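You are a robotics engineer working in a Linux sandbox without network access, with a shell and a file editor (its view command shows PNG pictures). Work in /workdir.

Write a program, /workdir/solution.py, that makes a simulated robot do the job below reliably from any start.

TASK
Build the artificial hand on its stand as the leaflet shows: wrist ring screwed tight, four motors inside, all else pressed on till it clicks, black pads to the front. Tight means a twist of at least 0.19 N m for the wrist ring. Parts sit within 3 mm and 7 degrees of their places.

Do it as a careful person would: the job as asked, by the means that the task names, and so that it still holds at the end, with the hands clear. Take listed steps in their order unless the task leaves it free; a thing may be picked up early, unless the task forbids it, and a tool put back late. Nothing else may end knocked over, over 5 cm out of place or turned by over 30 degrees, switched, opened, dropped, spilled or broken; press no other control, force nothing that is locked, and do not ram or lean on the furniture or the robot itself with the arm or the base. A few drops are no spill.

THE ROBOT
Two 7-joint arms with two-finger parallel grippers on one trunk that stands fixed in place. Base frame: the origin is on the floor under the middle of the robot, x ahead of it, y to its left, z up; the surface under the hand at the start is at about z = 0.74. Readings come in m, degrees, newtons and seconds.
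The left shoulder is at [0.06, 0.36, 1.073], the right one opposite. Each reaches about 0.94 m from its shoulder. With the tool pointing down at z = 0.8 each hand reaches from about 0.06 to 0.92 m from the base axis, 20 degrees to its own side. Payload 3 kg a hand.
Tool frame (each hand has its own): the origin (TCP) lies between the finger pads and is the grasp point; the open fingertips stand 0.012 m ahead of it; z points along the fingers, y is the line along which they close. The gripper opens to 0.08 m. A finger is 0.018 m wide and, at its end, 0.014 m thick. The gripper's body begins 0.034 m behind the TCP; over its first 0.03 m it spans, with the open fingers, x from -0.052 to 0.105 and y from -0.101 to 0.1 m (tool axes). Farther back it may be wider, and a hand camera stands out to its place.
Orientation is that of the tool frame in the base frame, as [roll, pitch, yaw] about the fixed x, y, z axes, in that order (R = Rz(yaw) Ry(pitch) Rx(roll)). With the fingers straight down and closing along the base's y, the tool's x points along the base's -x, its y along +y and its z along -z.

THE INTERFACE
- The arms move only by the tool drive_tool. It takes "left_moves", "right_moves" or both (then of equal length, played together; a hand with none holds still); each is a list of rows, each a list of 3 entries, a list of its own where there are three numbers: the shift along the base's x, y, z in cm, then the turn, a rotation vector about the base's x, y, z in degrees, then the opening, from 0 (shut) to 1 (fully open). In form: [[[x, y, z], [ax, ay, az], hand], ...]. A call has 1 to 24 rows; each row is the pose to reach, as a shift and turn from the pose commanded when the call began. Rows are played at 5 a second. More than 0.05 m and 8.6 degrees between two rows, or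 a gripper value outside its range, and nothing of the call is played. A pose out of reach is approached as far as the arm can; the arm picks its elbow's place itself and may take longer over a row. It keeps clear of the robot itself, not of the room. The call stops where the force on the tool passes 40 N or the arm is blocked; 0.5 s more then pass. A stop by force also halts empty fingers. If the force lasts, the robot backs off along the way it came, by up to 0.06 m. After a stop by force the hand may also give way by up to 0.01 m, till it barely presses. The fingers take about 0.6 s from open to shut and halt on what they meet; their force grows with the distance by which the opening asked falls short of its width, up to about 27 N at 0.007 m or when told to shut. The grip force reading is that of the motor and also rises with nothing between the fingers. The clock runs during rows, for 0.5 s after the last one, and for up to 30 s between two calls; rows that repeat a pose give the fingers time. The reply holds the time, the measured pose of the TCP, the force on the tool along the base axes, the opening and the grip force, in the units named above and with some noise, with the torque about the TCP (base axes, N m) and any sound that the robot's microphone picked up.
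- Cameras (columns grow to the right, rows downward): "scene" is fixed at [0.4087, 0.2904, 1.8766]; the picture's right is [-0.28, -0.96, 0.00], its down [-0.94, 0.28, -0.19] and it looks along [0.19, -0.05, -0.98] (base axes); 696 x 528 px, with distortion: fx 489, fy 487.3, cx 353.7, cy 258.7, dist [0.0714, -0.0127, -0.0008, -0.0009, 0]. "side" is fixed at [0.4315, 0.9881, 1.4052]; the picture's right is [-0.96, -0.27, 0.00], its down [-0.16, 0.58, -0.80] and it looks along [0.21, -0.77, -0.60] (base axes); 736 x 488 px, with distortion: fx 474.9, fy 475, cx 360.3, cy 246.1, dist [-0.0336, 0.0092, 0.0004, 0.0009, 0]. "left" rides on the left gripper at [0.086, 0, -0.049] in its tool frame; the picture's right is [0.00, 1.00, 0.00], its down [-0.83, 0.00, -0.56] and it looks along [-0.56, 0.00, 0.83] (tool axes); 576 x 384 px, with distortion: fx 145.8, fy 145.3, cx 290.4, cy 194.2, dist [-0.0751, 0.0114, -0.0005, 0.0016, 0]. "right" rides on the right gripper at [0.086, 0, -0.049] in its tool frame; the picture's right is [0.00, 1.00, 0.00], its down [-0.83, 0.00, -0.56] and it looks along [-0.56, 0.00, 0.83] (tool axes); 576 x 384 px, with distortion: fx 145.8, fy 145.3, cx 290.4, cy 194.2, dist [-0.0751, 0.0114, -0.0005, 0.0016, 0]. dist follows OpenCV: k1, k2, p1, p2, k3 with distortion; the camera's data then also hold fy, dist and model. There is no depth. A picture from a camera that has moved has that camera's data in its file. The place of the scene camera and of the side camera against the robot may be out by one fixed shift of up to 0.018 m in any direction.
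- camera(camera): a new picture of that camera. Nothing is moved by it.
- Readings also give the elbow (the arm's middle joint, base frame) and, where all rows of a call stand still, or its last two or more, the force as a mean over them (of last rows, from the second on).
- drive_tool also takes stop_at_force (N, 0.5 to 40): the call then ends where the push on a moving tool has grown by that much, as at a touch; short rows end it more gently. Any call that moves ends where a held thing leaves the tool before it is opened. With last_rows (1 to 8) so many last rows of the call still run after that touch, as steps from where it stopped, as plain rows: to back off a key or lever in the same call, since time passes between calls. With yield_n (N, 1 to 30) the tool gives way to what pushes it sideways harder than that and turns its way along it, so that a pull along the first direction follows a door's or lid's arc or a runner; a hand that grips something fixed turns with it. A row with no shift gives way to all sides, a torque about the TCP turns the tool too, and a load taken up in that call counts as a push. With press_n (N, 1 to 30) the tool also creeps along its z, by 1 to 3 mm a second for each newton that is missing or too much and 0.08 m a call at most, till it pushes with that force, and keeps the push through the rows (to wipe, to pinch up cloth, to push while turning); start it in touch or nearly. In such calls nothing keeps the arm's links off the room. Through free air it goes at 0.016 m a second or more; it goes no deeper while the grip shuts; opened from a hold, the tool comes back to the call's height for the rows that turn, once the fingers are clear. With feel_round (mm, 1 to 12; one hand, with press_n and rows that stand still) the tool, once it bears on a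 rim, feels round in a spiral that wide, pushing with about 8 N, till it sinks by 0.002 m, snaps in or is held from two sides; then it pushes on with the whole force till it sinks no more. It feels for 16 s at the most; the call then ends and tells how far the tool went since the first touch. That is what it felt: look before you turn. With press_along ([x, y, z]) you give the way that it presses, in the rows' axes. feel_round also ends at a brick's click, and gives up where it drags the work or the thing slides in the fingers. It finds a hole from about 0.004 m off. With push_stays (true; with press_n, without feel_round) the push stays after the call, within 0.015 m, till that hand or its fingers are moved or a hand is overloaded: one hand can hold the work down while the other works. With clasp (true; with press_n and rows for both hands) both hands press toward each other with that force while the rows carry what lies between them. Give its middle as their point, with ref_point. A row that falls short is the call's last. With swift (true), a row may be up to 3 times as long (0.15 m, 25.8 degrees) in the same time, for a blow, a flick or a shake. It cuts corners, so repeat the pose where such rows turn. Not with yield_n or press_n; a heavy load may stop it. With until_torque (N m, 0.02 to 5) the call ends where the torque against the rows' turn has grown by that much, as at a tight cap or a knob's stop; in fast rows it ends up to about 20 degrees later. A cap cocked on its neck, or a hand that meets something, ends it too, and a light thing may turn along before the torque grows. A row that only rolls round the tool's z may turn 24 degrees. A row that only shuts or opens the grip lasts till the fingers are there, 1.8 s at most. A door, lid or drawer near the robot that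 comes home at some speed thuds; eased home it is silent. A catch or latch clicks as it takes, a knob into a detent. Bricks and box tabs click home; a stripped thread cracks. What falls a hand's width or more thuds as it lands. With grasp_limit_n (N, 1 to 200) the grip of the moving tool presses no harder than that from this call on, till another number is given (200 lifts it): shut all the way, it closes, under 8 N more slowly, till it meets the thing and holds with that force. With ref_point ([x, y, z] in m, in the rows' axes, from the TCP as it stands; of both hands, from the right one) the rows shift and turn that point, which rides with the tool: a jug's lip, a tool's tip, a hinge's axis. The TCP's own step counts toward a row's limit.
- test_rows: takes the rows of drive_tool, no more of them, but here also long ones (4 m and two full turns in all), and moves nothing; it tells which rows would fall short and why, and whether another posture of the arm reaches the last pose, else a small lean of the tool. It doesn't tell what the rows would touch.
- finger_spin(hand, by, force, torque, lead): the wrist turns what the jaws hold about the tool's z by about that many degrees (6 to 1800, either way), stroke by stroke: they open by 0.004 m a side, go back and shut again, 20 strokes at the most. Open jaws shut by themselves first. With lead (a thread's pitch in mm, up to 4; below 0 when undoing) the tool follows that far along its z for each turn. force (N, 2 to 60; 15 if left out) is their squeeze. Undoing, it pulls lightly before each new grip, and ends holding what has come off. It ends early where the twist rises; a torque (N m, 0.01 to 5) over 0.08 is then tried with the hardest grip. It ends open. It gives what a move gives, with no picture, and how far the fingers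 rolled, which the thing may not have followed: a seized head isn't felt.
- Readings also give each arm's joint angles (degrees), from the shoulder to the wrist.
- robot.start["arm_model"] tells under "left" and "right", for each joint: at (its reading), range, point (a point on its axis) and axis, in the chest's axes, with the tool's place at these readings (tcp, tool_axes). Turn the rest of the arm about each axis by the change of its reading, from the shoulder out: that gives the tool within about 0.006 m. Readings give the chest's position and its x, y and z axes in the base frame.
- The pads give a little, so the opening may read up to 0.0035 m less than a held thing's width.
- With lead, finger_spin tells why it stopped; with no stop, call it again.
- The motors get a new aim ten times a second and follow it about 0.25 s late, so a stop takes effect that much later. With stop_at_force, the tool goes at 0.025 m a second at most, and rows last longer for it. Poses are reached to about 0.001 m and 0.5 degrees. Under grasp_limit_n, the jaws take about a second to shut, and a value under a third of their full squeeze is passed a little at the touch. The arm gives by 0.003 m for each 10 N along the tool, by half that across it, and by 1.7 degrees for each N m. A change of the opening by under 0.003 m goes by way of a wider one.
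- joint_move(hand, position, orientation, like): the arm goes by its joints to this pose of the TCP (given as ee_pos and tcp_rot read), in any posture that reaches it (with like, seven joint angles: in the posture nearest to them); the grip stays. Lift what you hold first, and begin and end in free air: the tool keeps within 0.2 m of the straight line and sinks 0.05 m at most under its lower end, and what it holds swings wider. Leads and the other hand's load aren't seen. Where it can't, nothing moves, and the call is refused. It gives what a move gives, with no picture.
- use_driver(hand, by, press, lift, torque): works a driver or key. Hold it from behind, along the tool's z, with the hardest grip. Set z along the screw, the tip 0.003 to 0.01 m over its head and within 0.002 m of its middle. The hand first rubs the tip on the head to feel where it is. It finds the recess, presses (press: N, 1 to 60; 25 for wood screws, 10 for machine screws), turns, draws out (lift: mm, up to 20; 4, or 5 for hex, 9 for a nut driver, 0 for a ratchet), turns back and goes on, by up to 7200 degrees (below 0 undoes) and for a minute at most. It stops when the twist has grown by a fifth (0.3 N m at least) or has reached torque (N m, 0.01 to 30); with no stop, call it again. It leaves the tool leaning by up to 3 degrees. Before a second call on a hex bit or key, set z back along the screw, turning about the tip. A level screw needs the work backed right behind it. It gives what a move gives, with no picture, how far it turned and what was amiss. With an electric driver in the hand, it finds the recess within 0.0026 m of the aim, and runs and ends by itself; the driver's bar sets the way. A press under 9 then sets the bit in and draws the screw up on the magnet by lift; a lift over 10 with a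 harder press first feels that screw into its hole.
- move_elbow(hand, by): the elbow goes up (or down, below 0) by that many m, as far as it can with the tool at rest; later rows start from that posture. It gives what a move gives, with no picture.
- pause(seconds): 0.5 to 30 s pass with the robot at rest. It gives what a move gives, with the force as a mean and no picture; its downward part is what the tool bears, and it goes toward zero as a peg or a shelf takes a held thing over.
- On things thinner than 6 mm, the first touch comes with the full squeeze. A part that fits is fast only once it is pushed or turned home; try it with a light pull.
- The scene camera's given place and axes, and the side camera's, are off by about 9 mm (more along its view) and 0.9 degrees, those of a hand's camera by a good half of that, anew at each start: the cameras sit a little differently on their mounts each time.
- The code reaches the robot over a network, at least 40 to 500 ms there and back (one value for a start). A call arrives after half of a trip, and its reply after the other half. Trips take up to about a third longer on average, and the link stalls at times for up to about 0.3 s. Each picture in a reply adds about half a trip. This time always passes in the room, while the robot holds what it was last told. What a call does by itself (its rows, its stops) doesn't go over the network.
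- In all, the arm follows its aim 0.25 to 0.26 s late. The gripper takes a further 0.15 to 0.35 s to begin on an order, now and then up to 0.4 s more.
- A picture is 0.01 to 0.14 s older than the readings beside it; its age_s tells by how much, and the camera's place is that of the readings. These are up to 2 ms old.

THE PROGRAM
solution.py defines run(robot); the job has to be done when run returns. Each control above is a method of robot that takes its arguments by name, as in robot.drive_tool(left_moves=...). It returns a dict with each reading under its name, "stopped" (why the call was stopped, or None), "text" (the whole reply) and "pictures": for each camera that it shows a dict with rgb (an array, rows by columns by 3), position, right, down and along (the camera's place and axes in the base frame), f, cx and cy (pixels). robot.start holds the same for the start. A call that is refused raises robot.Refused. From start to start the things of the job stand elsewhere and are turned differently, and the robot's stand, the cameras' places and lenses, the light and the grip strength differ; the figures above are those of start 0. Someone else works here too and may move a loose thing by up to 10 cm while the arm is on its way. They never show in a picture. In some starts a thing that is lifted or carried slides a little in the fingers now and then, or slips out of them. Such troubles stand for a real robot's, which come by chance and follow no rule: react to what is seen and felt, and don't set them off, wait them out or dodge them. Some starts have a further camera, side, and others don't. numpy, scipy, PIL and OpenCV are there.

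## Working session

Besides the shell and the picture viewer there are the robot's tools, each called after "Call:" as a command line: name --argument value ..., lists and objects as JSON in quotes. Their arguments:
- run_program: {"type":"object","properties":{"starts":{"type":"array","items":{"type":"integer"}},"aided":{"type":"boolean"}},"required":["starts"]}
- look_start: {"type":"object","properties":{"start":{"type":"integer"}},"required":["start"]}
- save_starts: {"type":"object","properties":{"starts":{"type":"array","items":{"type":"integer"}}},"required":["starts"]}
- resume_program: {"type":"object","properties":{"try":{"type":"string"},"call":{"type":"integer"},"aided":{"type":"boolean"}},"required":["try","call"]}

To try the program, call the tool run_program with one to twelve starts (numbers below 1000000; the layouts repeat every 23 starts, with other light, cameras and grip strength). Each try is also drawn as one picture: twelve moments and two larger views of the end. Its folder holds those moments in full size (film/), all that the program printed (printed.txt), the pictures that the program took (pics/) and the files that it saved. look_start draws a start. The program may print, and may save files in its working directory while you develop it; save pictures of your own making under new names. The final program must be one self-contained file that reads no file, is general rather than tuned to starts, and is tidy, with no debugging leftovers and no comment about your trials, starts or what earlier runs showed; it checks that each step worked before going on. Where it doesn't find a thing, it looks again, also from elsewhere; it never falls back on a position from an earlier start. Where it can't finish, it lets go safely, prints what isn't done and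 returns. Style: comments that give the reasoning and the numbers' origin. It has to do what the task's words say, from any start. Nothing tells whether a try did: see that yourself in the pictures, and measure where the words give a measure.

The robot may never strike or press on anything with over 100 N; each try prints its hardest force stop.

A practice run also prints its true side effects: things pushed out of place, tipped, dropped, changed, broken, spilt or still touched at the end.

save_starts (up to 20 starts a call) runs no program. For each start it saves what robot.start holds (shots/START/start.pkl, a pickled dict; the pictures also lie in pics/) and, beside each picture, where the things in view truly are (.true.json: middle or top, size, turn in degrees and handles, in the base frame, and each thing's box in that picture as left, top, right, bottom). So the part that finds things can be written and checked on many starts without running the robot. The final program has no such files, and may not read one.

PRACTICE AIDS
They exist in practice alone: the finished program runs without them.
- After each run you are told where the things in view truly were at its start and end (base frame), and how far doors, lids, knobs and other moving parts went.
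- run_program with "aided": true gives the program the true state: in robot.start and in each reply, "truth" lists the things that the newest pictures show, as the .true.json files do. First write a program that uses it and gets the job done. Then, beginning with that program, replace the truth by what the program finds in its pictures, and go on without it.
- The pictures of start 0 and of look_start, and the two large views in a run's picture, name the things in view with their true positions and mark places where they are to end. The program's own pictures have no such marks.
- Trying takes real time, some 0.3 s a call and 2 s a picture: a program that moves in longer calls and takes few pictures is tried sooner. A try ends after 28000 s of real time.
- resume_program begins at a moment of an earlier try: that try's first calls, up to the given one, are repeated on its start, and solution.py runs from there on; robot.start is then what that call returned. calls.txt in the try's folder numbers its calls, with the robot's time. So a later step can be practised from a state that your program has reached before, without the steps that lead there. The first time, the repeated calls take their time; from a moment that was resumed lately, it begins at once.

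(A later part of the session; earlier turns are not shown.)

```bash
cd /workdir; cat src/70_job.py
```

```text
# ------------------------------------------------------------------------------------------
# Looking and moving
# ------------------------------------------------------------------------------------------

# Tool poses (x, y, heading, tilt) from which the hand cameras see every place within reach from
# several sides: a near row and a far row looking away from the robot, and a row looking back.
SURVEY = {
    'right': [(0.60, -0.31, -20, 0), (0.60, -0.13, 20, 0), (0.60, 0.05, -20, 0), (0.70, 0.02, -85, -10),
              (0.74, -0.13, -25, 5), (0.74, -0.31, 25, 5),
              (0.76, -0.31, 100, -10), (0.79, -0.26, 160, -20), (0.79, -0.06, 190, -20)],
    'left': [(0.60, 0.62, 20, 0), (0.60, 0.44, -20, 0), (0.60, 0.26, 20, 0), (0.60, 0.10, -20, 0), (0.72, 0.03, 60, -5),
             (0.74, 0.13, 10, 5), (0.74, 0.28, -25, 5), (0.74, 0.44, 25, 5), (0.74, 0.62, -25, 5), (0.76, 0.62, -130, -15),
             (0.79, 0.44, -175, -20), (0.79, 0.26, -160, -20), (0.79, 0.08, -190, -20), (0.77, 0.22, -90, -5)]}
SURVEY_HEIGHT = TABLE + 0.135  # the fingertips pass 48 mm over the tallest part


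class Worker:
    """Moves the arms about, one at a time, and keeps the scene up to date."""

    def __init__(self, robot):
        self.link = Link(robot)
        self.arms = [Arm(self.link, side) for side in ('left', 'right')]
        self.cameras = {arm: Camera(arm) for arm in self.arms}
        self.scene = Scene()
        self.planner = Planner(self.scene, self.arms)
        self.out = list(self.arms)  # the arms that aren't parked
        self.move = None  # the move whose part is in the hand
        self.lost = []  # where parts were last known to be before they went missing

    def check(self, reply):
        """Raises Trouble if a call was cut short, or if the part is no longer in the hand."""
        move = self.move
        if move and move.arm.width < max(move.width - 6 * MM, move.width / 2):
            self.lost.append(np.r_[move.arm.pose[:2, 3], TABLE + 0.02])
            self.move = None
            raise Trouble(f'the {move.thing.kind.name} slipped out')
        if reply['stopped']:
            raise Trouble(reply['stopped'])

    def travel(self, arm, goal, settle=2):
        for other in [other for other in self.out if other is not arm]:
            self.park(other)
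        self.out, self.planner.working = [arm], arm
        self.follow(arm, goal, settle)

    def follow(self, arm, goal, settle):
        load = self.move and carry(self.move.held, self.move.thing.shape.wire(5 * MM))
        self.check(arm.play(self.planner.room().route(arm, goal, load), settle))
        if distance(arm.pose, goal) > 10 * MM or angle_between(arm.pose, goal) > 4:
            raise Trouble(f'the {arm.side} arm fell short')

    def park(self, arm):
        """Beside the table, where the hand is out of the other arm's way."""
        self.follow(arm, tool_pose((0.38, np.sign(arm.shoulder[1]) * 0.48, 1.05), 0), 0)
        self.out.remove(arm)

    def pictures(self, viewpoints):
        views = []
        for arm, tool in viewpoints:
            arm.opening = WIDEST
            try:
                self.travel(arm, tool)
                views.append(self.cameras[arm].shoot())
            except Trouble as trouble:
                print(f'A picture is left out: {trouble}')
        return views

    def survey(self, aside=0):
        room, viewpoints = self.planner.room(), []
        for arm in self.arms[::-1]:
            tools = np.array([tool_pose((x, y + aside, SURVEY_HEIGHT), *turn) for x, y, *turn in SURVEY[arm.side]])
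            tools[:, 2, 3] += np.maximum(room.lift(tools, np.vstack([BODY, finger_points(WIDEST)]), 12) + 14 * MM, 0)
            viewpoints += [(arm, tool) for tool in tools]
        return self.pictures(viewpoints)

    def look_at(self, point, count, back=0.1, height=0.08):
        return self.pictures(self.planner.viewpoints(point, count, back, height))

    def notice(self, views):
        self.lost += [thing.middle for thing in self.scene.drop_moved(views)]

    def take_stock(self):
        """Finds the stand and all the parts, and takes a closer look at the stand."""
        cameras = list(self.cameras.values())
        for aside in (0, 0.04, -0.04):
            try:
                views = self.survey(aside)
                self.scene.take_stock(cameras, views)
            except Trouble as trouble:
                print(f'Looking again: {trouble}')
            if self.scene.of_kind('stand'):
                break
        else:
            raise Trouble('the stand was not found')
        self.notice(views)
        stand, = self.scene.of_kind('stand')
        close = self.look_at(stand.middle, 4, 0.14, 0.07)
        stand.views += close
        self.scene.face_stand(stand)
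        self.scene.calibrate(cameras)
        self.notice(close)
        self.scene.search(close)  # from low down, what stands on its plate shows against the table
        self.find_missing()
        return stand

    def find_missing(self):
        """Looks for missing parts near where they were lost, then everywhere."""
        while self.lost:
            spot = self.lost.pop()
            for back, height in ((0.1, 0.13), (0.2, 0.13)):
                if self.scene.missing():
                    self.search(self.look_at(spot, 4, back, height))
        for aside in (0.04, -0.04):
            if self.scene.missing():
                self.search(self.survey(aside))
        self.lost.clear()
        self.inspect()

    def search(self, views):
        self.notice(views)
        self.scene.search(views)

    def inspect(self):
        """Whatever could be taken for something else, or be turned another way, is found anew from close by."""
        doubtful = sorted((thing for thing in self.scene.loose if thing.doubtful), key=lambda thing: thing.middle[1])
        if doubtful:
            views = [view for thing in doubtful for view in self.look_at(thing.middle, 3, 0.09, 0.06)]
            self.scene.things = [thing for thing in self.scene.things if thing not in doubtful]
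            self.scene.search(views + list({id(view): view for thing in doubtful for view in thing.views}.values()))
            for thing in self.scene.things:
                thing.doubtful = False


# ------------------------------------------------------------------------------------------
# Handling the parts
# ------------------------------------------------------------------------------------------

TOUCH = 3  # N; the force reading is noisy by about half a newton
STRAIGHT_DOWN = [0, 0, -1]


class Builder(Worker):
    def pick(self, move):
        arm, thing = move.arm, move.thing
        thing.failures.append((arm, move.pick))
        hover = max(thing.top + 0.024 - move.pick[2, 3], 0.025)  # the fingertips' corners reach 15 mm past the TCP
        arm.opening = move.pick_opening
        self.travel(arm, raised(move.pick, hover))
        view = self.cameras[arm].shoot()
        self.confirm(thing, view)
        arm.go(view.aim(raised(move.pick, hover - 0.008)))
        goal = view.aim(move.pick)
        arm.go(goal, 0.005, stop_at_force=TOUCH + 1)
        blocked = arm.pose[2, 3] > goal[2, 3] + 3 * MM
        if not blocked:
            arm.set_fingers(0)
        if blocked or abs(arm.width - move.width) > 4 * MM:
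            arm.set_fingers(move.pick_opening)
            arm.go(raised(arm.pose, hover), 0.02)
            self.lose(thing)
            raise Trouble(f'the fingers did not close on the {thing.kind.name} as meant')
        self.scene.things.remove(thing)
        self.move = move
        self.check(arm.go(raised(arm.pose, 0.026), 0.013))  # clear of a rack's pegs

    def lose(self, thing):
        if thing in self.scene.things:
            self.scene.things.remove(thing)
            self.lost.append(thing.middle)

    def confirm(self, thing, view):
        """Checks in a close picture that a part is still where it was, and corrects its pose."""
        self.notice([view])
        thing.pose, support = fit_outline(thing.shape, thing.pose, [view], self.scene.others(thing),
                                          spread=(3, 3, 0, 0, 0, 6), reaches=(6, 4, 3, 2, 2))
        if support < 0.25 or thing not in self.scene.things:
            self.lose(thing)
            raise Trouble(f'the {thing.kind.name} is not where it was')

    def regard_held(self):
        """Finds how the part sits in the fingers; it can slide and turn between the pads, but no more than that."""
        move = self.move
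        view = self.cameras[move.arm].shoot()
        tool, results = view.tool, []
        for x, z, turn in itertools.product((0, -4, 4), (0, -4, 4, 8), (0, -10, 10)):
            guess = tool @ offset(x, 0, z) @ about('y', turn) @ move.held
            pose, support = fit_outline(move.thing.shape, guess, [view], axes=tool[:3, :3],
                                        spread=(1, 0.7, 1, 0.7, 2, 0.7), reaches=(4, 3, 2, 2))
            results.append((support * (1.15 if x == z == turn == 0 else 1), pose))
        support, pose = max(results, key=lambda result: result[0])
        if support > 0.25:
            move.held = inverse(tool) @ pose
        return view

    def has_room(self, move):
        """Whether the hand can still bring the part to its goal as it holds it now."""
        room = self.planner.room()
        costs, openings = room.rate(move.put[None], np.array([move.width]), np.array([move.span]))
        return np.isfinite(costs + room.reach_costs(move.arm, move.put[None]))[0]

    def let_go(self, rise):
        """Opens, rises clear and enters the part in the scene at its goal."""
        move, self.move = self.move, None
        move.thing.pose, move.thing.failures, move.thing.views = move.goal, [], []
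        self.scene.things.append(move.thing)
        move.arm.set_fingers(move.put_opening)
        move.arm.go(raised(move.arm.pose, rise), 0.015)

    def set_down(self):
        move = self.move
        arm, planned = move.arm, move.held
        self.travel(arm, raised(move.put, 0.025))
        view = self.regard_held()
        if not self.has_room(move):
            move.held = planned
        arm.go(view.aim(raised(move.put, 0.012)))
        reply = arm.go(view.aim(raised(move.put, -4 * MM)), 0.003, stop_at_force=TOUCH - 1)
        self.check({**reply, 'stopped': None})
        arm.go(raised(arm.pose, max(arm.push - 1, 0) * 0.3 * MM))  # the arm gives 0.3 mm for each newton
        self.let_go(max(move.thing.shape.radius, 0.03))
        if lay_flat(move.thing.kind, move.goal)[1] > 1:  # it was let go leaning
            self.lose(move.thing)

    def lower_onto(self, step):
        """Brings the part over its place and down till it touches. Returns the tool's pose once it is home."""
        move = self.move
        arm, planned = move.arm, move.put
        self.travel(arm, raised(move.put, step.depth + 0.011))
        view = self.regard_held()
        if (distance(move.put, planned) > 3 * MM or angle_between(move.put, planned) > 4) and not self.has_room(move):
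            raise Trouble(f'the {step.kind.name} has shifted too far in the fingers')
        home = view.aim(move.put)
        self.check(arm.go(raised(home, step.depth + 0.004)))
        self.check({**arm.go(raised(home, -1 * MM), 0.004, stop_at_force=TOUCH), 'stopped': None})
        return home

    def press(self, force, **options):
        self.check({**self.move.arm.stay(4, press_n=force, press_along=STRAIGHT_DOWN, **options), 'stopped': None})

    def holds_fast(self):
        """A light pull: 2 mm of the arm's give are 6 N, half of what a latched part bears."""
        arm = self.move.arm
        before = arm.pose
        arm.go(raised(before, 2 * MM + max(arm.push, 0) * 0.3 * MM), settle=2)
        fast = arm.push < -2.5
        arm.go(raised(arm.pose, min(arm.push, 0) * 0.3 * MM))
        return fast

    def press_on(self, step):
        """Puts the part in the hand into its place; all but the motors latch there, at about 8 N."""
        arm = self.move.arm
        for _ in range(3):
            self.link.sounds = ''
            home = self.lower_onto(step)
            if arm.pose[2, 3] > home[2, 3] + 4 * MM:
                self.press(5, feel_round=4)
            if arm.pose[2, 3] < home[2, 3] + 5 * MM and np.linalg.norm((arm.pose - home)[:2, 3]) < 6 * MM:
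                for force in (4,) if step.kind.name == 'motor' else (10, 16, 22):
                    self.press(force)
                    if self.link.sounds:
                        break
                if abs(arm.pose[2, 3] - home[2, 3]) < 2.5 * MM if step.kind.name == 'motor' else self.holds_fast():
                    return self.let_go(0.03)
            self.check(arm.go(raised(arm.pose, home[2, 3] + step.depth + 0.008 - arm.pose[2, 3]), 0.008))
        raise Trouble(f'the {step.kind.name} did not go home')

    def screw_on(self, step):
        """Sets the ring on the thread, which begins 15 mm above its place, and spins it tight."""
        move = self.move
        arm = move.arm
        home = self.lower_onto(step)
        self.press(4, feel_round=3)
        if arm.pose[2, 3] > home[2, 3] + 17 * MM:
            self.check(arm.go(raised(arm.pose, home[2, 3] + step.depth + 0.008 - arm.pose[2, 3]), 0.008))
            raise Trouble('the wrist ring did not find the thread')
        for _ in range(4):  # 0.3 N m leaves a good margin over the 0.19 that is asked for
            reply = self.link.call('finger_spin', hand=arm.side, by=1500, lead=2, torque=0.3, force=15)
            if reply['stopped']:
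                break
        move.put_opening = 0.07
        self.let_go(0.05)
        views = self.look_at(move.thing.middle, 2, 0.11, 0.06)
        pose = max((fit_outline(RING, raised(move.goal, height * MM), views, self.scene.others(move.thing), (1, 1, 3, 1, 1, 0))
                    for height in range(0, 16, 3)), key=lambda result: result[1])[0]
        if 'twist' not in str(reply['stopped']) or distance(pose, move.goal) > 2 * MM:
            move.thing.pose = pose
            raise Trouble('the wrist ring is not tight')

    def put_aside(self, place):
        """After trouble: sets the part in the hand down on a free spot."""
        move = self.move
        picks = np.full((len(self.arms), 1, len(move.thing.kind.grips.costs)), np.inf)
        picks[self.arms.index(move.arm), 0, move.grip] = 0
        move.thing.pose = move.arm.pose @ move.held
        other = self.planner.staging(move.thing, place, self.scene.things, (picks, np.zeros(picks.shape[1:])))
        if other is None:
            raise Trouble(f'there is no place to set the {move.thing.kind.name} down')
        move.goal, move.put_opening, failures = other.goal, other.put_opening, move.thing.failures
        self.set_down()
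        move.thing.failures = failures


class Job(Builder):
    def __init__(self, robot):
        super().__init__(robot)
        self.steps, self.done = leaflet_steps(range(4)), 0
        self.origin = None  # the palm's frame on the stand

    def run(self):
        stand = self.take_stock()
        self.origin = stand.pose @ PALM_ON_STAND
        # Far fingers first: the hand leans towards its shoulder, over the places that are still free.
        shoulder = min((arm.shoulder for arm in self.arms), key=lambda point: np.linalg.norm(point - stand.middle))
        self.steps = leaflet_steps(range(4)[::-1 if (stand.middle - shoulder) @ stand.pose[:3, 0] > 0 else 1])
        for step in self.steps:
            self.carry_out(step)
            self.done += 1

    def carry_out(self, step):
        """Works at a step till it is done. After trouble it clears the hand, looks again and plans anew."""
        place, troubles = self.origin @ step.place, 0
        for _ in range(40):
            try:
                if self.move:
                    self.put_aside(place)
                if self.lost or not self.candidates(step):
                    self.find_missing()
                move, final = self.next_move(step, place)
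                self.pick(move)
                if not final:
                    self.set_down()
                    continue
                (self.screw_on if step.kind.name == 'wrist ring' else self.press_on)(step)
                move.thing.built = True
                return
            except Trouble as trouble:
                print(f'{step.kind.name}: {trouble}')
                troubles += 1
                if troubles == 7:
                    break
        raise Trouble(f'the {step.kind.name} could not be fitted')

    def candidates(self, step):
        return [thing for thing in self.scene.loose if thing.kind is step.kind]

    def outlook(self, kind):
        """The place of a kind's last part, and the fixed and built things that will stand about by then."""
        last = max(k for k, step in enumerate(self.steps) if step.kind is kind)
        coming = [Thing(step.kind, self.origin @ step.place) for step in self.steps[self.done:last]]
        return self.origin @ self.steps[last].place, coming + [thing for thing in self.scene.things if thing not in self.scene.loose]

    def in_the_way(self, thing):
        """Whether a part must be moved now: the spinning fingers would hit it, or the built hand will shut it in."""
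        if self.done == 0 and thing.kind.name != 'wrist ring':
            points = carry(inverse(self.origin) @ thing.pose, thing.kind.skin[0])
            if ((np.linalg.norm(points[:, :2], axis=1) < 0.062) & (points[:, 2] > -0.03)).any():
                return True
        if thing.cleared is not thing.pose:
            picks = self.planner.picks(thing, Room(self.scene.floor, self.outlook(thing.kind)[1]))[0]
            if (picks.min(1) + thing.kind.grips.costs).min() > 5:
                return True
            thing.cleared = thing.pose
        return False

    def next_move(self, step, place):
        """The move to make next, and whether it ends in the step's place."""
        for thing in sorted(self.scene.loose, key=lambda thing: -thing.top):
            if thing.kind is not step.kind and self.in_the_way(thing):
                move = self.staging(thing)
                if move:
                    return move, False
                thing.cleared = thing.pose
        things = self.candidates(step)
        if not things:
            raise Trouble('none is to be found')
        moves = list(filter(None, (self.planner.direct(thing, place) for thing in things)))
        if moves:
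            return min(moves, key=lambda move: move.cost), True
        moves = list(filter(None, (self.planner.staging(thing, place, self.scene.others(thing)) for thing in things)))
        move = min(moves, key=lambda move: move.cost) if moves else next(filter(None, map(self.unblocking, things)), None)
        if move is None:
            raise Trouble('no way to grip it was found')
        return move, False

    def staging(self, thing):
        return self.planner.staging(thing, *self.outlook(thing.kind)) or self.unblocking(thing)

    def unblocking(self, thing):
        """A move of a neighbour that keeps the fingers from a part."""
        near = [other for other in self.scene.loose if other is not thing and np.linalg.norm(other.middle - thing.middle) < 0.16]
        near.sort(key=lambda other: (np.isinf(self.planner.picks(thing, self.planner.room(thing, other))[0].min()),
                                     np.linalg.norm(other.middle - thing.middle)))
        return next(filter(None, (self.planner.staging(other, *self.outlook(other.kind)) for other in near)), None)

    def finish(self):
        """Puts down whatever is still in the hand, and takes both hands away."""
        try:
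            if self.move:
                self.put_aside(self.origin)
        except Trouble as trouble:
            print(f'Letting go where the part is: {trouble}')
        try:
            if self.move:
                arm = self.move.arm
                arm.go(raised(arm.pose, TABLE + 0.015 - arm.pose[2, 3]), 0.005, stop_at_force=TOUCH)
                self.let_go(0.05)
            for arm in list(self.out):
                self.park(arm)
        except Trouble as trouble:
            print(f'The hands could not be taken away: {trouble}')


def run(robot):
    job = Job(robot)
    try:
        job.run()
    except Trouble as trouble:
        print(f'Giving up: {trouble}')
    job.finish()
    left = [step.kind.name for step in job.steps[job.done:]]
    print('Not done: ' + ', '.join(left) if left else 'The hand is built.')
```

```bash
cd /workdir; cat src/40_views.py src/55_scene.py
```

```text
# ------------------------------------------------------------------------------------------
# Pictures of the hand cameras, and the fit of a shape's outline to their edges
# ------------------------------------------------------------------------------------------

class Camera:
    """The camera on one hand. `error` is how it truly sits on its mount, found from its own pictures."""

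    def __init__(self, arm):
        self.arm = arm
        picture = arm.link.robot.start['pictures'][arm.side]
        self.size = np.array(picture['rgb'].shape[1::-1])
        self.matrix = np.array([[picture['f'], 0, picture['cx']], [0, picture['fy'], picture['cy']], [0, 0, 1]])
        self.distortion = np.array(picture['dist'], float)
        self.error = np.eye(4)
        self.mounts = []
        self.table_colour = None
        self.hand_depths = {}
        columns, rows = np.meshgrid(*map(np.arange, self.size))
        self.rays = self.directions(np.stack([columns, rows], -1)).astype(np.float32)

    def directions(self, pixels):
        flat = cv2.undistortPointsIter(pixels.reshape(-1, 1, 2).astype(float), self.matrix, self.distortion,
                                       None, None, (cv2.TERM_CRITERIA_COUNT, 20, 0))[:, 0]
        return unit(np.c_[flat, np.ones(len(flat))]).reshape(pixels.shape[:-1] + (3,))

    def project(self, points):
        """Pixels of points in the camera's frame. Points behind it land far outside the picture."""
        depth = np.maximum(points[..., 2], 1 * MM)
        x, y = points[..., 0] / depth, points[..., 1] / depth
        k1, k2, p1, p2, k3 = self.distortion.tolist()
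        (fx, _, cx), (_, fy, cy), _ = self.matrix.tolist()
        r2 = np.minimum(x * x + y * y, 25)
        scale = 1 + r2 * (k1 + r2 * (k2 + r2 * k3))
        return np.stack([fx * (x * scale + 2 * p1 * x * y + p2 * (r2 + 2 * x * x)) + cx,
                         fy * (y * scale + 2 * p2 * x * y + p1 * (r2 + 2 * y * y)) + cy], -1)

    @property
    def mount(self):
        """The camera's stated pose in the tool frame, averaged over the rounded readings."""
        mean = np.mean(self.mounts, 0)
        return frame(square_up(mean[:3, :3]), mean[:3, 3])

    def hand_depth(self, width):
        """For each pixel, the distance to the hand itself; endless where the view is free."""
        key = round(width / MM)
        if key not in self.hand_depths:
            hand, pose = Shape(finger_pieces(key * MM) + HAND_PIECES[:1]), self.mount @ self.error
            rays = self.rays[::2, ::2] @ pose[:3, :3].T
            depth = hand.cast(pose[:3, 3], rays.reshape(-1, 3))[1].reshape(rays.shape[:2])
            depth = ndimage.minimum_filter(depth, 5)  # a margin for the blur and the model's roughness
            self.hand_depths[key] = cv2.resize(depth, tuple(self.size), interpolation=cv2.INTER_NEAREST)
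        return self.hand_depths[key]

    def shoot(self):
        picture = self.arm.link.call('camera', camera=self.arm.side)['pictures'][self.arm.side]
        view = View(self, picture)
        self.mounts.append(inverse(self.arm.pose) @ view.stated)
        return view


class View:
    def __init__(self, camera, picture):
        self.camera, self.rgb, self.width = camera, picture['rgb'], camera.arm.width
        axes = np.array([picture['right'], picture['down'], picture['along']]).T
        self.stated = frame(square_up(axes), picture['position'])

    @property
    def pose(self):
        return self.stated @ self.camera.error

    @property
    def tool(self):
        return self.stated @ inverse(self.camera.mount)

    def aim(self, tool):
        """The reading at which the tool has a pose, by the newest picture; the two differ by up to 1 mm."""
        return tool @ inverse(self.tool) @ self.camera.arm.pose

    def locate(self, points, depth=None):
        """Where points of the base frame show: flat pixel index, distance, and whether they are in sight."""
        pose = self.pose.astype(np.float32)
        local = (points.astype(np.float32) - pose[:3, 3]) @ pose[:3, :3]
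        pixels = np.rint(self.camera.project(local)).astype(int)
        column, row = pixels[..., 0], pixels[..., 1]
        width, height = self.camera.size
        inside = (column > 2) & (row > 2) & (column < width - 3) & (row < height - 3)
        index = np.where(inside, row * width + column, 0)
        span = np.sqrt((local * local).sum(-1))
        if depth is None:
            depth = self.camera.hand_depth(self.width)
        return index, span, inside & (span < depth.ravel()[index] + 3 * MM)


def edge_offsets(view, pixels, normals, reach, inner, outer):
    """Looks across each outline point for the nearest strong edge: its offset in pixels and a weight."""
    steps = np.arange(-reach - 1, reach + 1.01, 0.5)
    profile = 0
    for aside in (-0.6, 0.6):
        at = (pixels + aside * normals[:, ::-1] * [1, -1])[:, None] + steps[:, None] * normals[:, None]
        profile = profile + cv2.remap(view.rgb, *at.astype(np.float32).transpose(2, 0, 1), cv2.INTER_CUBIC) / 2
    change, steps = profile[:, 2:] - profile[:, :-2], steps[1:-1]
    light = change.mean(-1)
    hue = np.linalg.norm(change - light[..., None], axis=-1)
    # Next to a black piece only an edge that is dark on that side counts.
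    light = np.where((inner == 'black')[:, None], np.maximum(light, 0), light)
    light = np.where((outer == 'black')[:, None], np.minimum(light, 0), light)
    strength = np.hypot(light, 2 * hue)
    peak = (strength[:, 1:-1] >= strength[:, :-2]) & (strength[:, 1:-1] > strength[:, 2:])
    merit = peak * np.sqrt(strength[:, 1:-1]) * np.exp(-0.5 * (steps[1:-1] / (0.7 * reach)) ** 2)
    k, i = merit.argmax(1) + 1, np.arange(len(pixels))
    before, top, after = strength[i, k - 1], strength[i, k], strength[i, k + 1]
    offsets = steps[k] + np.clip(0.25 * (before - after) / np.minimum(before - 2 * top + after, -1e-6), -0.5, 0.5)
    return offsets, peak.any(1) * top ** 2 / (top ** 2 + 10 ** 2)  # the grain is a few grey levels


def measure_outline(shape, pose, view, reach, others=()):
    """Compares the outline of a shape with a picture. `others` are things that may hide it.

    Gives the outline points (base frame), how fast their offsets change as they move, the
    offsets in pixels and their weights.
    """
    camera, eye = view.camera, view.pose[:3, 3]
    own_eye = carry(inverse(pose), eye[None])[0]
    step = 2 * np.linalg.norm(own_eye - shape.middle) / camera.matrix[0, 0]
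    points, outward, inner, outer = shape.outline(own_eye, max(step, shape.radius / 25))
    sunk = (inner == 'mirror') & (points[:, 2] < 11 * MM)  # a motor's foot may be hidden in a rack
    points, outward = carry(pose, points), outward @ pose[:3, :3].T
    seen = view.locate(points)[2] & ~sunk
    sight = unit(carry(pose, shape.middle[None])[0] - eye)
    for other in others:
        if np.linalg.norm(np.cross(other.middle - eye, sight)) < shape.radius + other.shape.radius:
            back = inverse(other.pose)
            origin = carry(back, eye[None])[0]
            seen &= other.shape.cast(origin, carry(back, points) - origin)[1] > 0.99
    if not seen.any():
        return np.zeros((0, 3)), np.zeros((0, 3)), np.zeros(0), np.zeros(0)
    points, outward = points[seen], outward[seen]
    probes = camera.project(carry(inverse(view.pose), points[:, None] + 1e-5 * np.eye(4, 3)))
    pixels, rates = probes[:, 3], (probes[:, :3] - probes[:, 3:]) / 1e-5
    along = (np.cross(outward, points - eye)[..., None] * rates).sum(1)
    normals = unit(along[:, ::-1] * [1, -1])
    rates = (rates * normals[:, None]).sum(2)
    sign = np.sign((rates * outward).sum(1))[:, None]
    return (points, sign * rates) + edge_offsets(view, pixels, sign * normals, reach, inner[seen], outer[seen])


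def trust(offsets, weights, reach):
    """Weights that let stray edges count little and no single picture count too much."""
    weights = weights / (1 + (offsets / (reach / 3)) ** 2)
    return weights * min(1, 60 / max(weights.sum(), 1e-9))


def moved_about(pose, centre, step):
    """A pose after a small step, given in the base's axes and turning about `centre`."""
    return shift(*centre) @ nudge(step) @ shift(*-centre) @ pose


def fit_outline(shape, pose, views, others=(), spread=(10, 10, 10, 10, 10, 20), reaches=(4, 3, 2, 2, 1.5), axes=np.eye(3)):
    """Moves a shape until its outline lies on the edges of the pictures.

    `spread` tells how far it may be off along and about `axes`, in mm and degrees. Returns the
    pose, and the share of the outline that has an edge within a pixel.
    """
    basis = np.kron(np.eye(2), axes) * np.r_[np.array(spread[:3]) * MM, np.radians(spread[3:])]
    gone, support = np.zeros(6), 0
    for reach in reaches:
        centre = carry(pose, shape.middle[None])[0]
        normal, right, near = np.eye(6), -gone, []
        for view in views:
            points, rates, offsets, weights = measure_outline(shape, pose, view, reach, others)
            rows = np.c_[rates, np.cross(points - centre, rates)] @ basis
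            near.extend((np.abs(offsets) < 1) * weights)
            weights = trust(offsets, weights, reach)
            normal, right = normal + rows.T @ (weights[:, None] * rows), right + rows.T @ (weights * offsets)
        step = np.linalg.solve(normal, right)
        pose, gone, support = moved_about(pose, centre, basis @ step), gone + step, np.sum(near) / (len(near) + 5)
    return pose, support


def match_features(views):
    """Rays that meet the same feature in two pictures: the numbers of both views, and both rays in their cameras."""
    sift, features = cv2.SIFT_create(contrastThreshold=0.02, enable_precise_upscale=True), {}
    for k, view in enumerate(views):
        free = ndimage.binary_erosion(np.isinf(view.camera.hand_depth(view.width)), iterations=10)
        marks, codes = sift.detectAndCompute(cv2.cvtColor(view.rgb, cv2.COLOR_RGB2GRAY), free.astype(np.uint8))
        small = [n for n, mark in enumerate(marks) if mark.size < 8]  # large blobs shift with the perspective
        if len(small) > 5:
            features[k] = view.camera.directions(np.array([marks[n].pt for n in small])), codes[small]
    numbers, rays = [], []
    for i, j in itertools.combinations(features, 2):
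        if 0.02 < distance(views[i].pose, views[j].pose) < 0.45:
            for best, second in cv2.BFMatcher().knnMatch(features[i][1], features[j][1], k=2):
                if best.distance < 0.7 * second.distance:
                    numbers.append((i, j))
                    rays.append((features[i][0][best.queryIdx], features[j][0][best.trainIdx]))
    if len(numbers) < 100:
        raise Trouble('the pictures have too little in common to calibrate the cameras')
    return np.array(numbers), np.array(rays)


def meet_rays(views, numbers, rays):
    """For pairs of rays: by how many pixels they miss each other, where they come closest, and if that is well defined."""
    poses = np.array([view.pose for view in views])[numbers]
    (o1, o2), (d1, d2) = poses[..., :3, 3].swapaxes(0, 1), (poses[..., :3, :3] @ rays[..., None])[..., 0].swapaxes(0, 1)
    n1, n2, across = np.cross(o2 - o1, d1), np.cross(o2 - o1, d2), np.cross(d1, d2)
    gaps = views[0].camera.matrix[0, 0] * (n1 * d2).sum(1) / np.sqrt((n1 ** 2).sum(1) + (n2 ** 2).sum(1))
    sine = np.maximum(np.linalg.norm(across, axis=1), 1e-6)
    spans = np.array([(n2 * across).sum(1), (n1 * across).sum(1)]) / sine ** 2
    return gaps, o1 + spans[0, :, None] * d1, (sine > 0.1) & (spans.min(0) > 0.06)


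MOUNT_SPREAD = np.r_[[5 * MM] * 3, np.radians([0.5] * 3)]  # of a hand camera, from the robot's description


def calibrate_on_features(cameras, views):
    """Finds how the cameras sit on their mounts, so that matched rays meet. Returns where they meet."""
    numbers, rays = match_features(views)
    gaps, _, defined = meet_rays(views, numbers, rays)
    likely = defined & (np.abs(gaps) < 12)  # a mount three spreads off shifts a near feature that far
    numbers, rays = numbers[likely], rays[likely]

    def misses(steps):
        for camera, step in zip(cameras, steps.reshape(-1, 6)):
            camera.error = nudge(step * MOUNT_SPREAD)
        return np.r_[meet_rays(views, numbers, rays)[0], 0.1 * steps]

    def descend(steps):
        for tolerance in (1.5, 0.6, 0.25):  # pixels
            result = least_squares(misses, steps, loss='cauchy', f_scale=tolerance, max_nfev=15)
            steps = result.x
        return result

    # Half of the matches are wrong, so the search can get stuck: it starts from several guesses.
    guesses = np.random.default_rng(0).normal(size=(3, 6 * len(cameras)))
    misses(min(map(descend, np.r_[0 * guesses[:1], guesses, -guesses]), key=lambda result: result.cost).x)
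    for camera in cameras:
        camera.hand_depths.clear()
    gaps, points, _ = meet_rays(views, numbers, rays)
    return points[np.abs(gaps) < 0.6]


def calibrate_on_things(cameras, things):
    """Refines the cameras' mounts together with the poses of things, from the outlines in their pictures."""
    size = 6 * len(cameras)
    # What stands on the table keeps its height, which fixes the cameras' height too. In a rack, motors stand 2 mm higher.
    grounded = [thing.foot < TABLE + 4 * MM and thing.kind.name != 'motor' for thing in things]
    spreads = [[0.01, 0.01, 1e-5 if fixed else 0.01, 1e-5, 1e-5, 0.3] for fixed in grounded]
    for thing, fixed in zip(things, grounded):
        thing.pose = raised(thing.pose, (TABLE - thing.foot) * fixed)
    for reach in (2.5, 2, 1.5, 1.5):
        prior = np.r_[np.tile(MOUNT_SPREAD, len(cameras)), np.ravel(spreads)]
        normal, right = np.diag(prior ** -2), np.zeros(len(prior))
        for k, thing in enumerate(things):
            for view in thing.views:
                others = [other for other in things if other is not thing]
                points, rates, offsets, weights = measure_outline(thing.shape, thing.pose, view, reach, others)
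                axes, eye = view.pose[:3, :3], view.pose[:3, 3]
                rows = np.c_[-rates @ axes, -np.cross(points - eye, rates) @ axes, rates, np.cross(points - thing.middle, rates)]
                index = np.r_[6 * cameras.index(view.camera) + np.arange(6), size + 6 * k + np.arange(6)]
                weights = trust(offsets, weights, reach)
                normal[np.ix_(index, index)] += rows.T @ (weights[:, None] * rows)
                right[index] += rows.T @ (weights * offsets)
        steps = np.linalg.solve(normal, right).reshape(-1, 6)
        for camera, step in zip(cameras, steps):
            camera.error = camera.error @ nudge(step)
        for thing, step in zip(things, steps[len(cameras):]):
            thing.pose = moved_about(thing.pose, thing.middle, step)
def find_leaflet(points, bare):
    """The leaflet is the one tall thing: a leaning plane full of features, over a strip that hides the table."""
    points = points[(points[:, 2] > TABLE + 0.03) & (look_up(room_around(~bare), points) < 0.12)]
    best, random = [], np.random.default_rng(0)
    for _ in range(600 * (len(points) >= 3)):
        a, b, c = random.choice(points, 3, replace=False)
        normal = unit(np.cross(b - a, c - a))
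        on_plane = points[np.abs((points - a) @ normal) < 4 * MM]
        if 0.25 < abs(normal[2]) < 0.75 and len(on_plane) > len(best):
            best = on_plane
    if len(best) < 20:
        raise Trouble('the leaflet was not found')
    middle = np.median(best, 0)
    normal = np.linalg.svd(best - best.mean(0))[2][2]
    normal *= np.sign(normal[2])
    lean = normal[2] / np.hypot(*normal[:2])  # how far it goes back for each metre of height
    pose = shift(*best.mean(0)[:2], TABLE) @ about('z', np.degrees(np.arctan2(-normal[1], -normal[0])))
    pose = pose @ shift(-lean * (best[:, 2].mean() - TABLE), 0, 0)
    along = carry(inverse(pose), middle[None])[0, 1] + np.arange(0, 0.45, CELL)[:, None] * [-1, 1]
    ends = [line[np.argmax(look_up(bare, carry(pose, np.c_[0 * line + 0.012, line, 0 * line])) | (line == line[-1]))]
            for line in along.T]
    height = 300  # mm; its top is out of the hand cameras' sight, and the scene camera shows it lower
    corners = [(x, y / MM + np.sign(y) * 4, z) for y in ends for x, z in ((-3, 0), (lean * height - 3, height), (250, 0))]
    return Thing(Kind('leaflet', Shape([('any', corners)]), rests=np.eye(4)[None]), pose)


@functools.lru_cache(maxsize=100)
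def roof(shape, pose_bytes):
    """The heights of a thing's top in cells of 1 mm, and the window of the map that they fill."""
    pose = np.frombuffer(pose_bytes).reshape(4, 4)
    corners = (carry(pose, shape.corners)[:, :2] - ORIGIN) / MM
    first, last = np.clip([corners.min(0), corners.max(0) + 1], [[0], [1]], [EXTENT / MM - 1, EXTENT / MM]).astype(int)
    x, y = np.meshgrid(*(start + (np.arange(a, b) + 0.5) * MM for start, a, b in zip(ORIGIN, first, last)), indexing='ij')
    far = 100  # rays from this high are as good as parallel
    eye, ground = (carry(inverse(pose), points) for points in (
        np.array([[x.mean(), y.mean(), TABLE + far]]), np.stack([x, y, 0 * x + TABLE], -1).reshape(-1, 3)))
    heights = TABLE + far * (1 - np.minimum(shape.cast(eye[0], ground - eye)[1], 1))
    return (slice(first[0], last[0]), slice(first[1], last[1])), heights.reshape(x.shape)


def height_map(floor, things):
    heights = cv2.resize(floor, None, fx=CELL / MM, fy=CELL / MM, interpolation=cv2.INTER_NEAREST)
    for thing in things:
        window, top = roof(thing.shape, thing.pose.tobytes())
        heights[window] = np.maximum(heights[window], top)
    return heights


class Scene:
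    """What is known of the table: its maps, and the things on it."""

    def __init__(self):
        self.things = []
        self.floor = np.full(grid(CELL, 0).shape[:2], TABLE, np.float32)
        self.beyond = self.top = None  # maps of what lies beyond the table's top, and of that top

    def of_kind(self, name):
        return [thing for thing in self.things if thing.kind.name == name]

    @property
    def loose(self):
        return [thing for thing in self.things if thing.kind.holds and not thing.built]

    def others(self, thing):
        return [other for other in self.things if other is not thing]

    def missing(self):
        lacking = {kind: kind.count - len(self.of_kind(name)) for name, kind in KINDS.items()}
        return {kind: count for kind, count in lacking.items() if count}

    def evidence(self, views):
        items = [Evidence(view) for view in views]
        for item in items:
            item.set_background(self.beyond)
            for thing in self.things:
                item.account_for(thing)
        return items

    def take_stock(self, cameras, views):
        """Calibrates the cameras, maps the table and finds the things, all from one round of pictures."""
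        points = calibrate_on_features(cameras, views)
        for camera in cameras:
            learn_table_colour(camera, [view for view in views if view.camera is camera])
        bare = chart_bare_table([Evidence(view) for view in views])[0]
        # Where a disc wider than the stand fits without showing the table, there is floor or furniture.
        self.beyond = room_around(room_around(~bare) <= 0.066) < 0.07
        self.things = [find_leaflet(points, bare)]
        self.search(views)
        self.calibrate(cameras)
        self.things = [thing for thing in self.things if not (thing.doubtful and thing.kind.holds)]
        self.chart_floor(self.search(views))

    def calibrate(self, cameras):
        things = [thing for thing in self.things if thing.views]
        calibrate_on_things(cameras, things)
        for thing in things:
            settle(thing, self.others(thing))

    def chart_floor(self, evidence):
        """Maps the low clutter. Racks are 12 mm high, and their pegs 21 mm."""
        bare, shown = chart_bare_table(evidence)
        flat = np.full_like(self.floor, TABLE)
        shown &= room_around(height_map(flat, self.things)[::2, ::2] < TABLE + MM) > 4 * MM
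        bare = bare[tuple(ndimage.distance_transform_edt(~shown, return_distances=False, return_indices=True))]
        bare = room_around(room_around(~bare) <= 6 * MM) > 6 * MM  # thinner marks are shadows
        labels = ndimage.label(bare)[0]
        table = cv2.convexHull(np.argwhere(labels == np.bincount(labels[labels > 0]).argmax())[:, ::-1].astype(np.int32))
        self.top = cv2.fillConvexPoly(np.zeros(bare.shape, np.uint8), table, 1).astype(bool)
        clutter = ~bare & (room_around(self.top) > 8 * MM)
        self.floor = (flat + 12 * MM * clutter + 9 * MM * (room_around(clutter) > 15 * MM)).astype(np.float32)

    def search(self, views):
        """Looks in fresh pictures for whatever is missing; large things first, as they could hold small ones."""
        evidence = self.evidence(views)
        for _, kinds in itertools.groupby(KINDS.values(), lambda kind: kind.colour):
            wanted = {kind: self.missing().get(kind, 0) for kind in kinds}
            if any(wanted.values()):
                self.things += find_things(evidence, wanted, self.things, ~self.beyond)
        return evidence

    def face_stand(self, stand):
        """The stand is round but for its peg and its label, so its front is where the label's outline fits."""
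        poses = stand.pose @ about('z', np.arange(0, 360, 4))
        stand.pose = max((fit_outline(Shape([LABEL]), pose, stand.views, self.things, (0,) * 6, (2,)) for pose in poses),
                         key=lambda result: result[1])[0]
        stand.doubtful = False
        settle(stand, self.others(stand))

    def drop_moved(self, views):
        """Forgets the loose parts in whose place a picture shows the bare table, and returns them."""
        evidence, moved = self.evidence(views), []
        for thing in self.loose:
            gain, area = np.array([item.gain(thing.kind, thing.pose[None], afresh=True)[:, 0] for item in evidence]).T
            if (gain / (area + 40)).min() < -0.35:
                self.things.remove(thing)
                moved.append(thing)
        return moved
```

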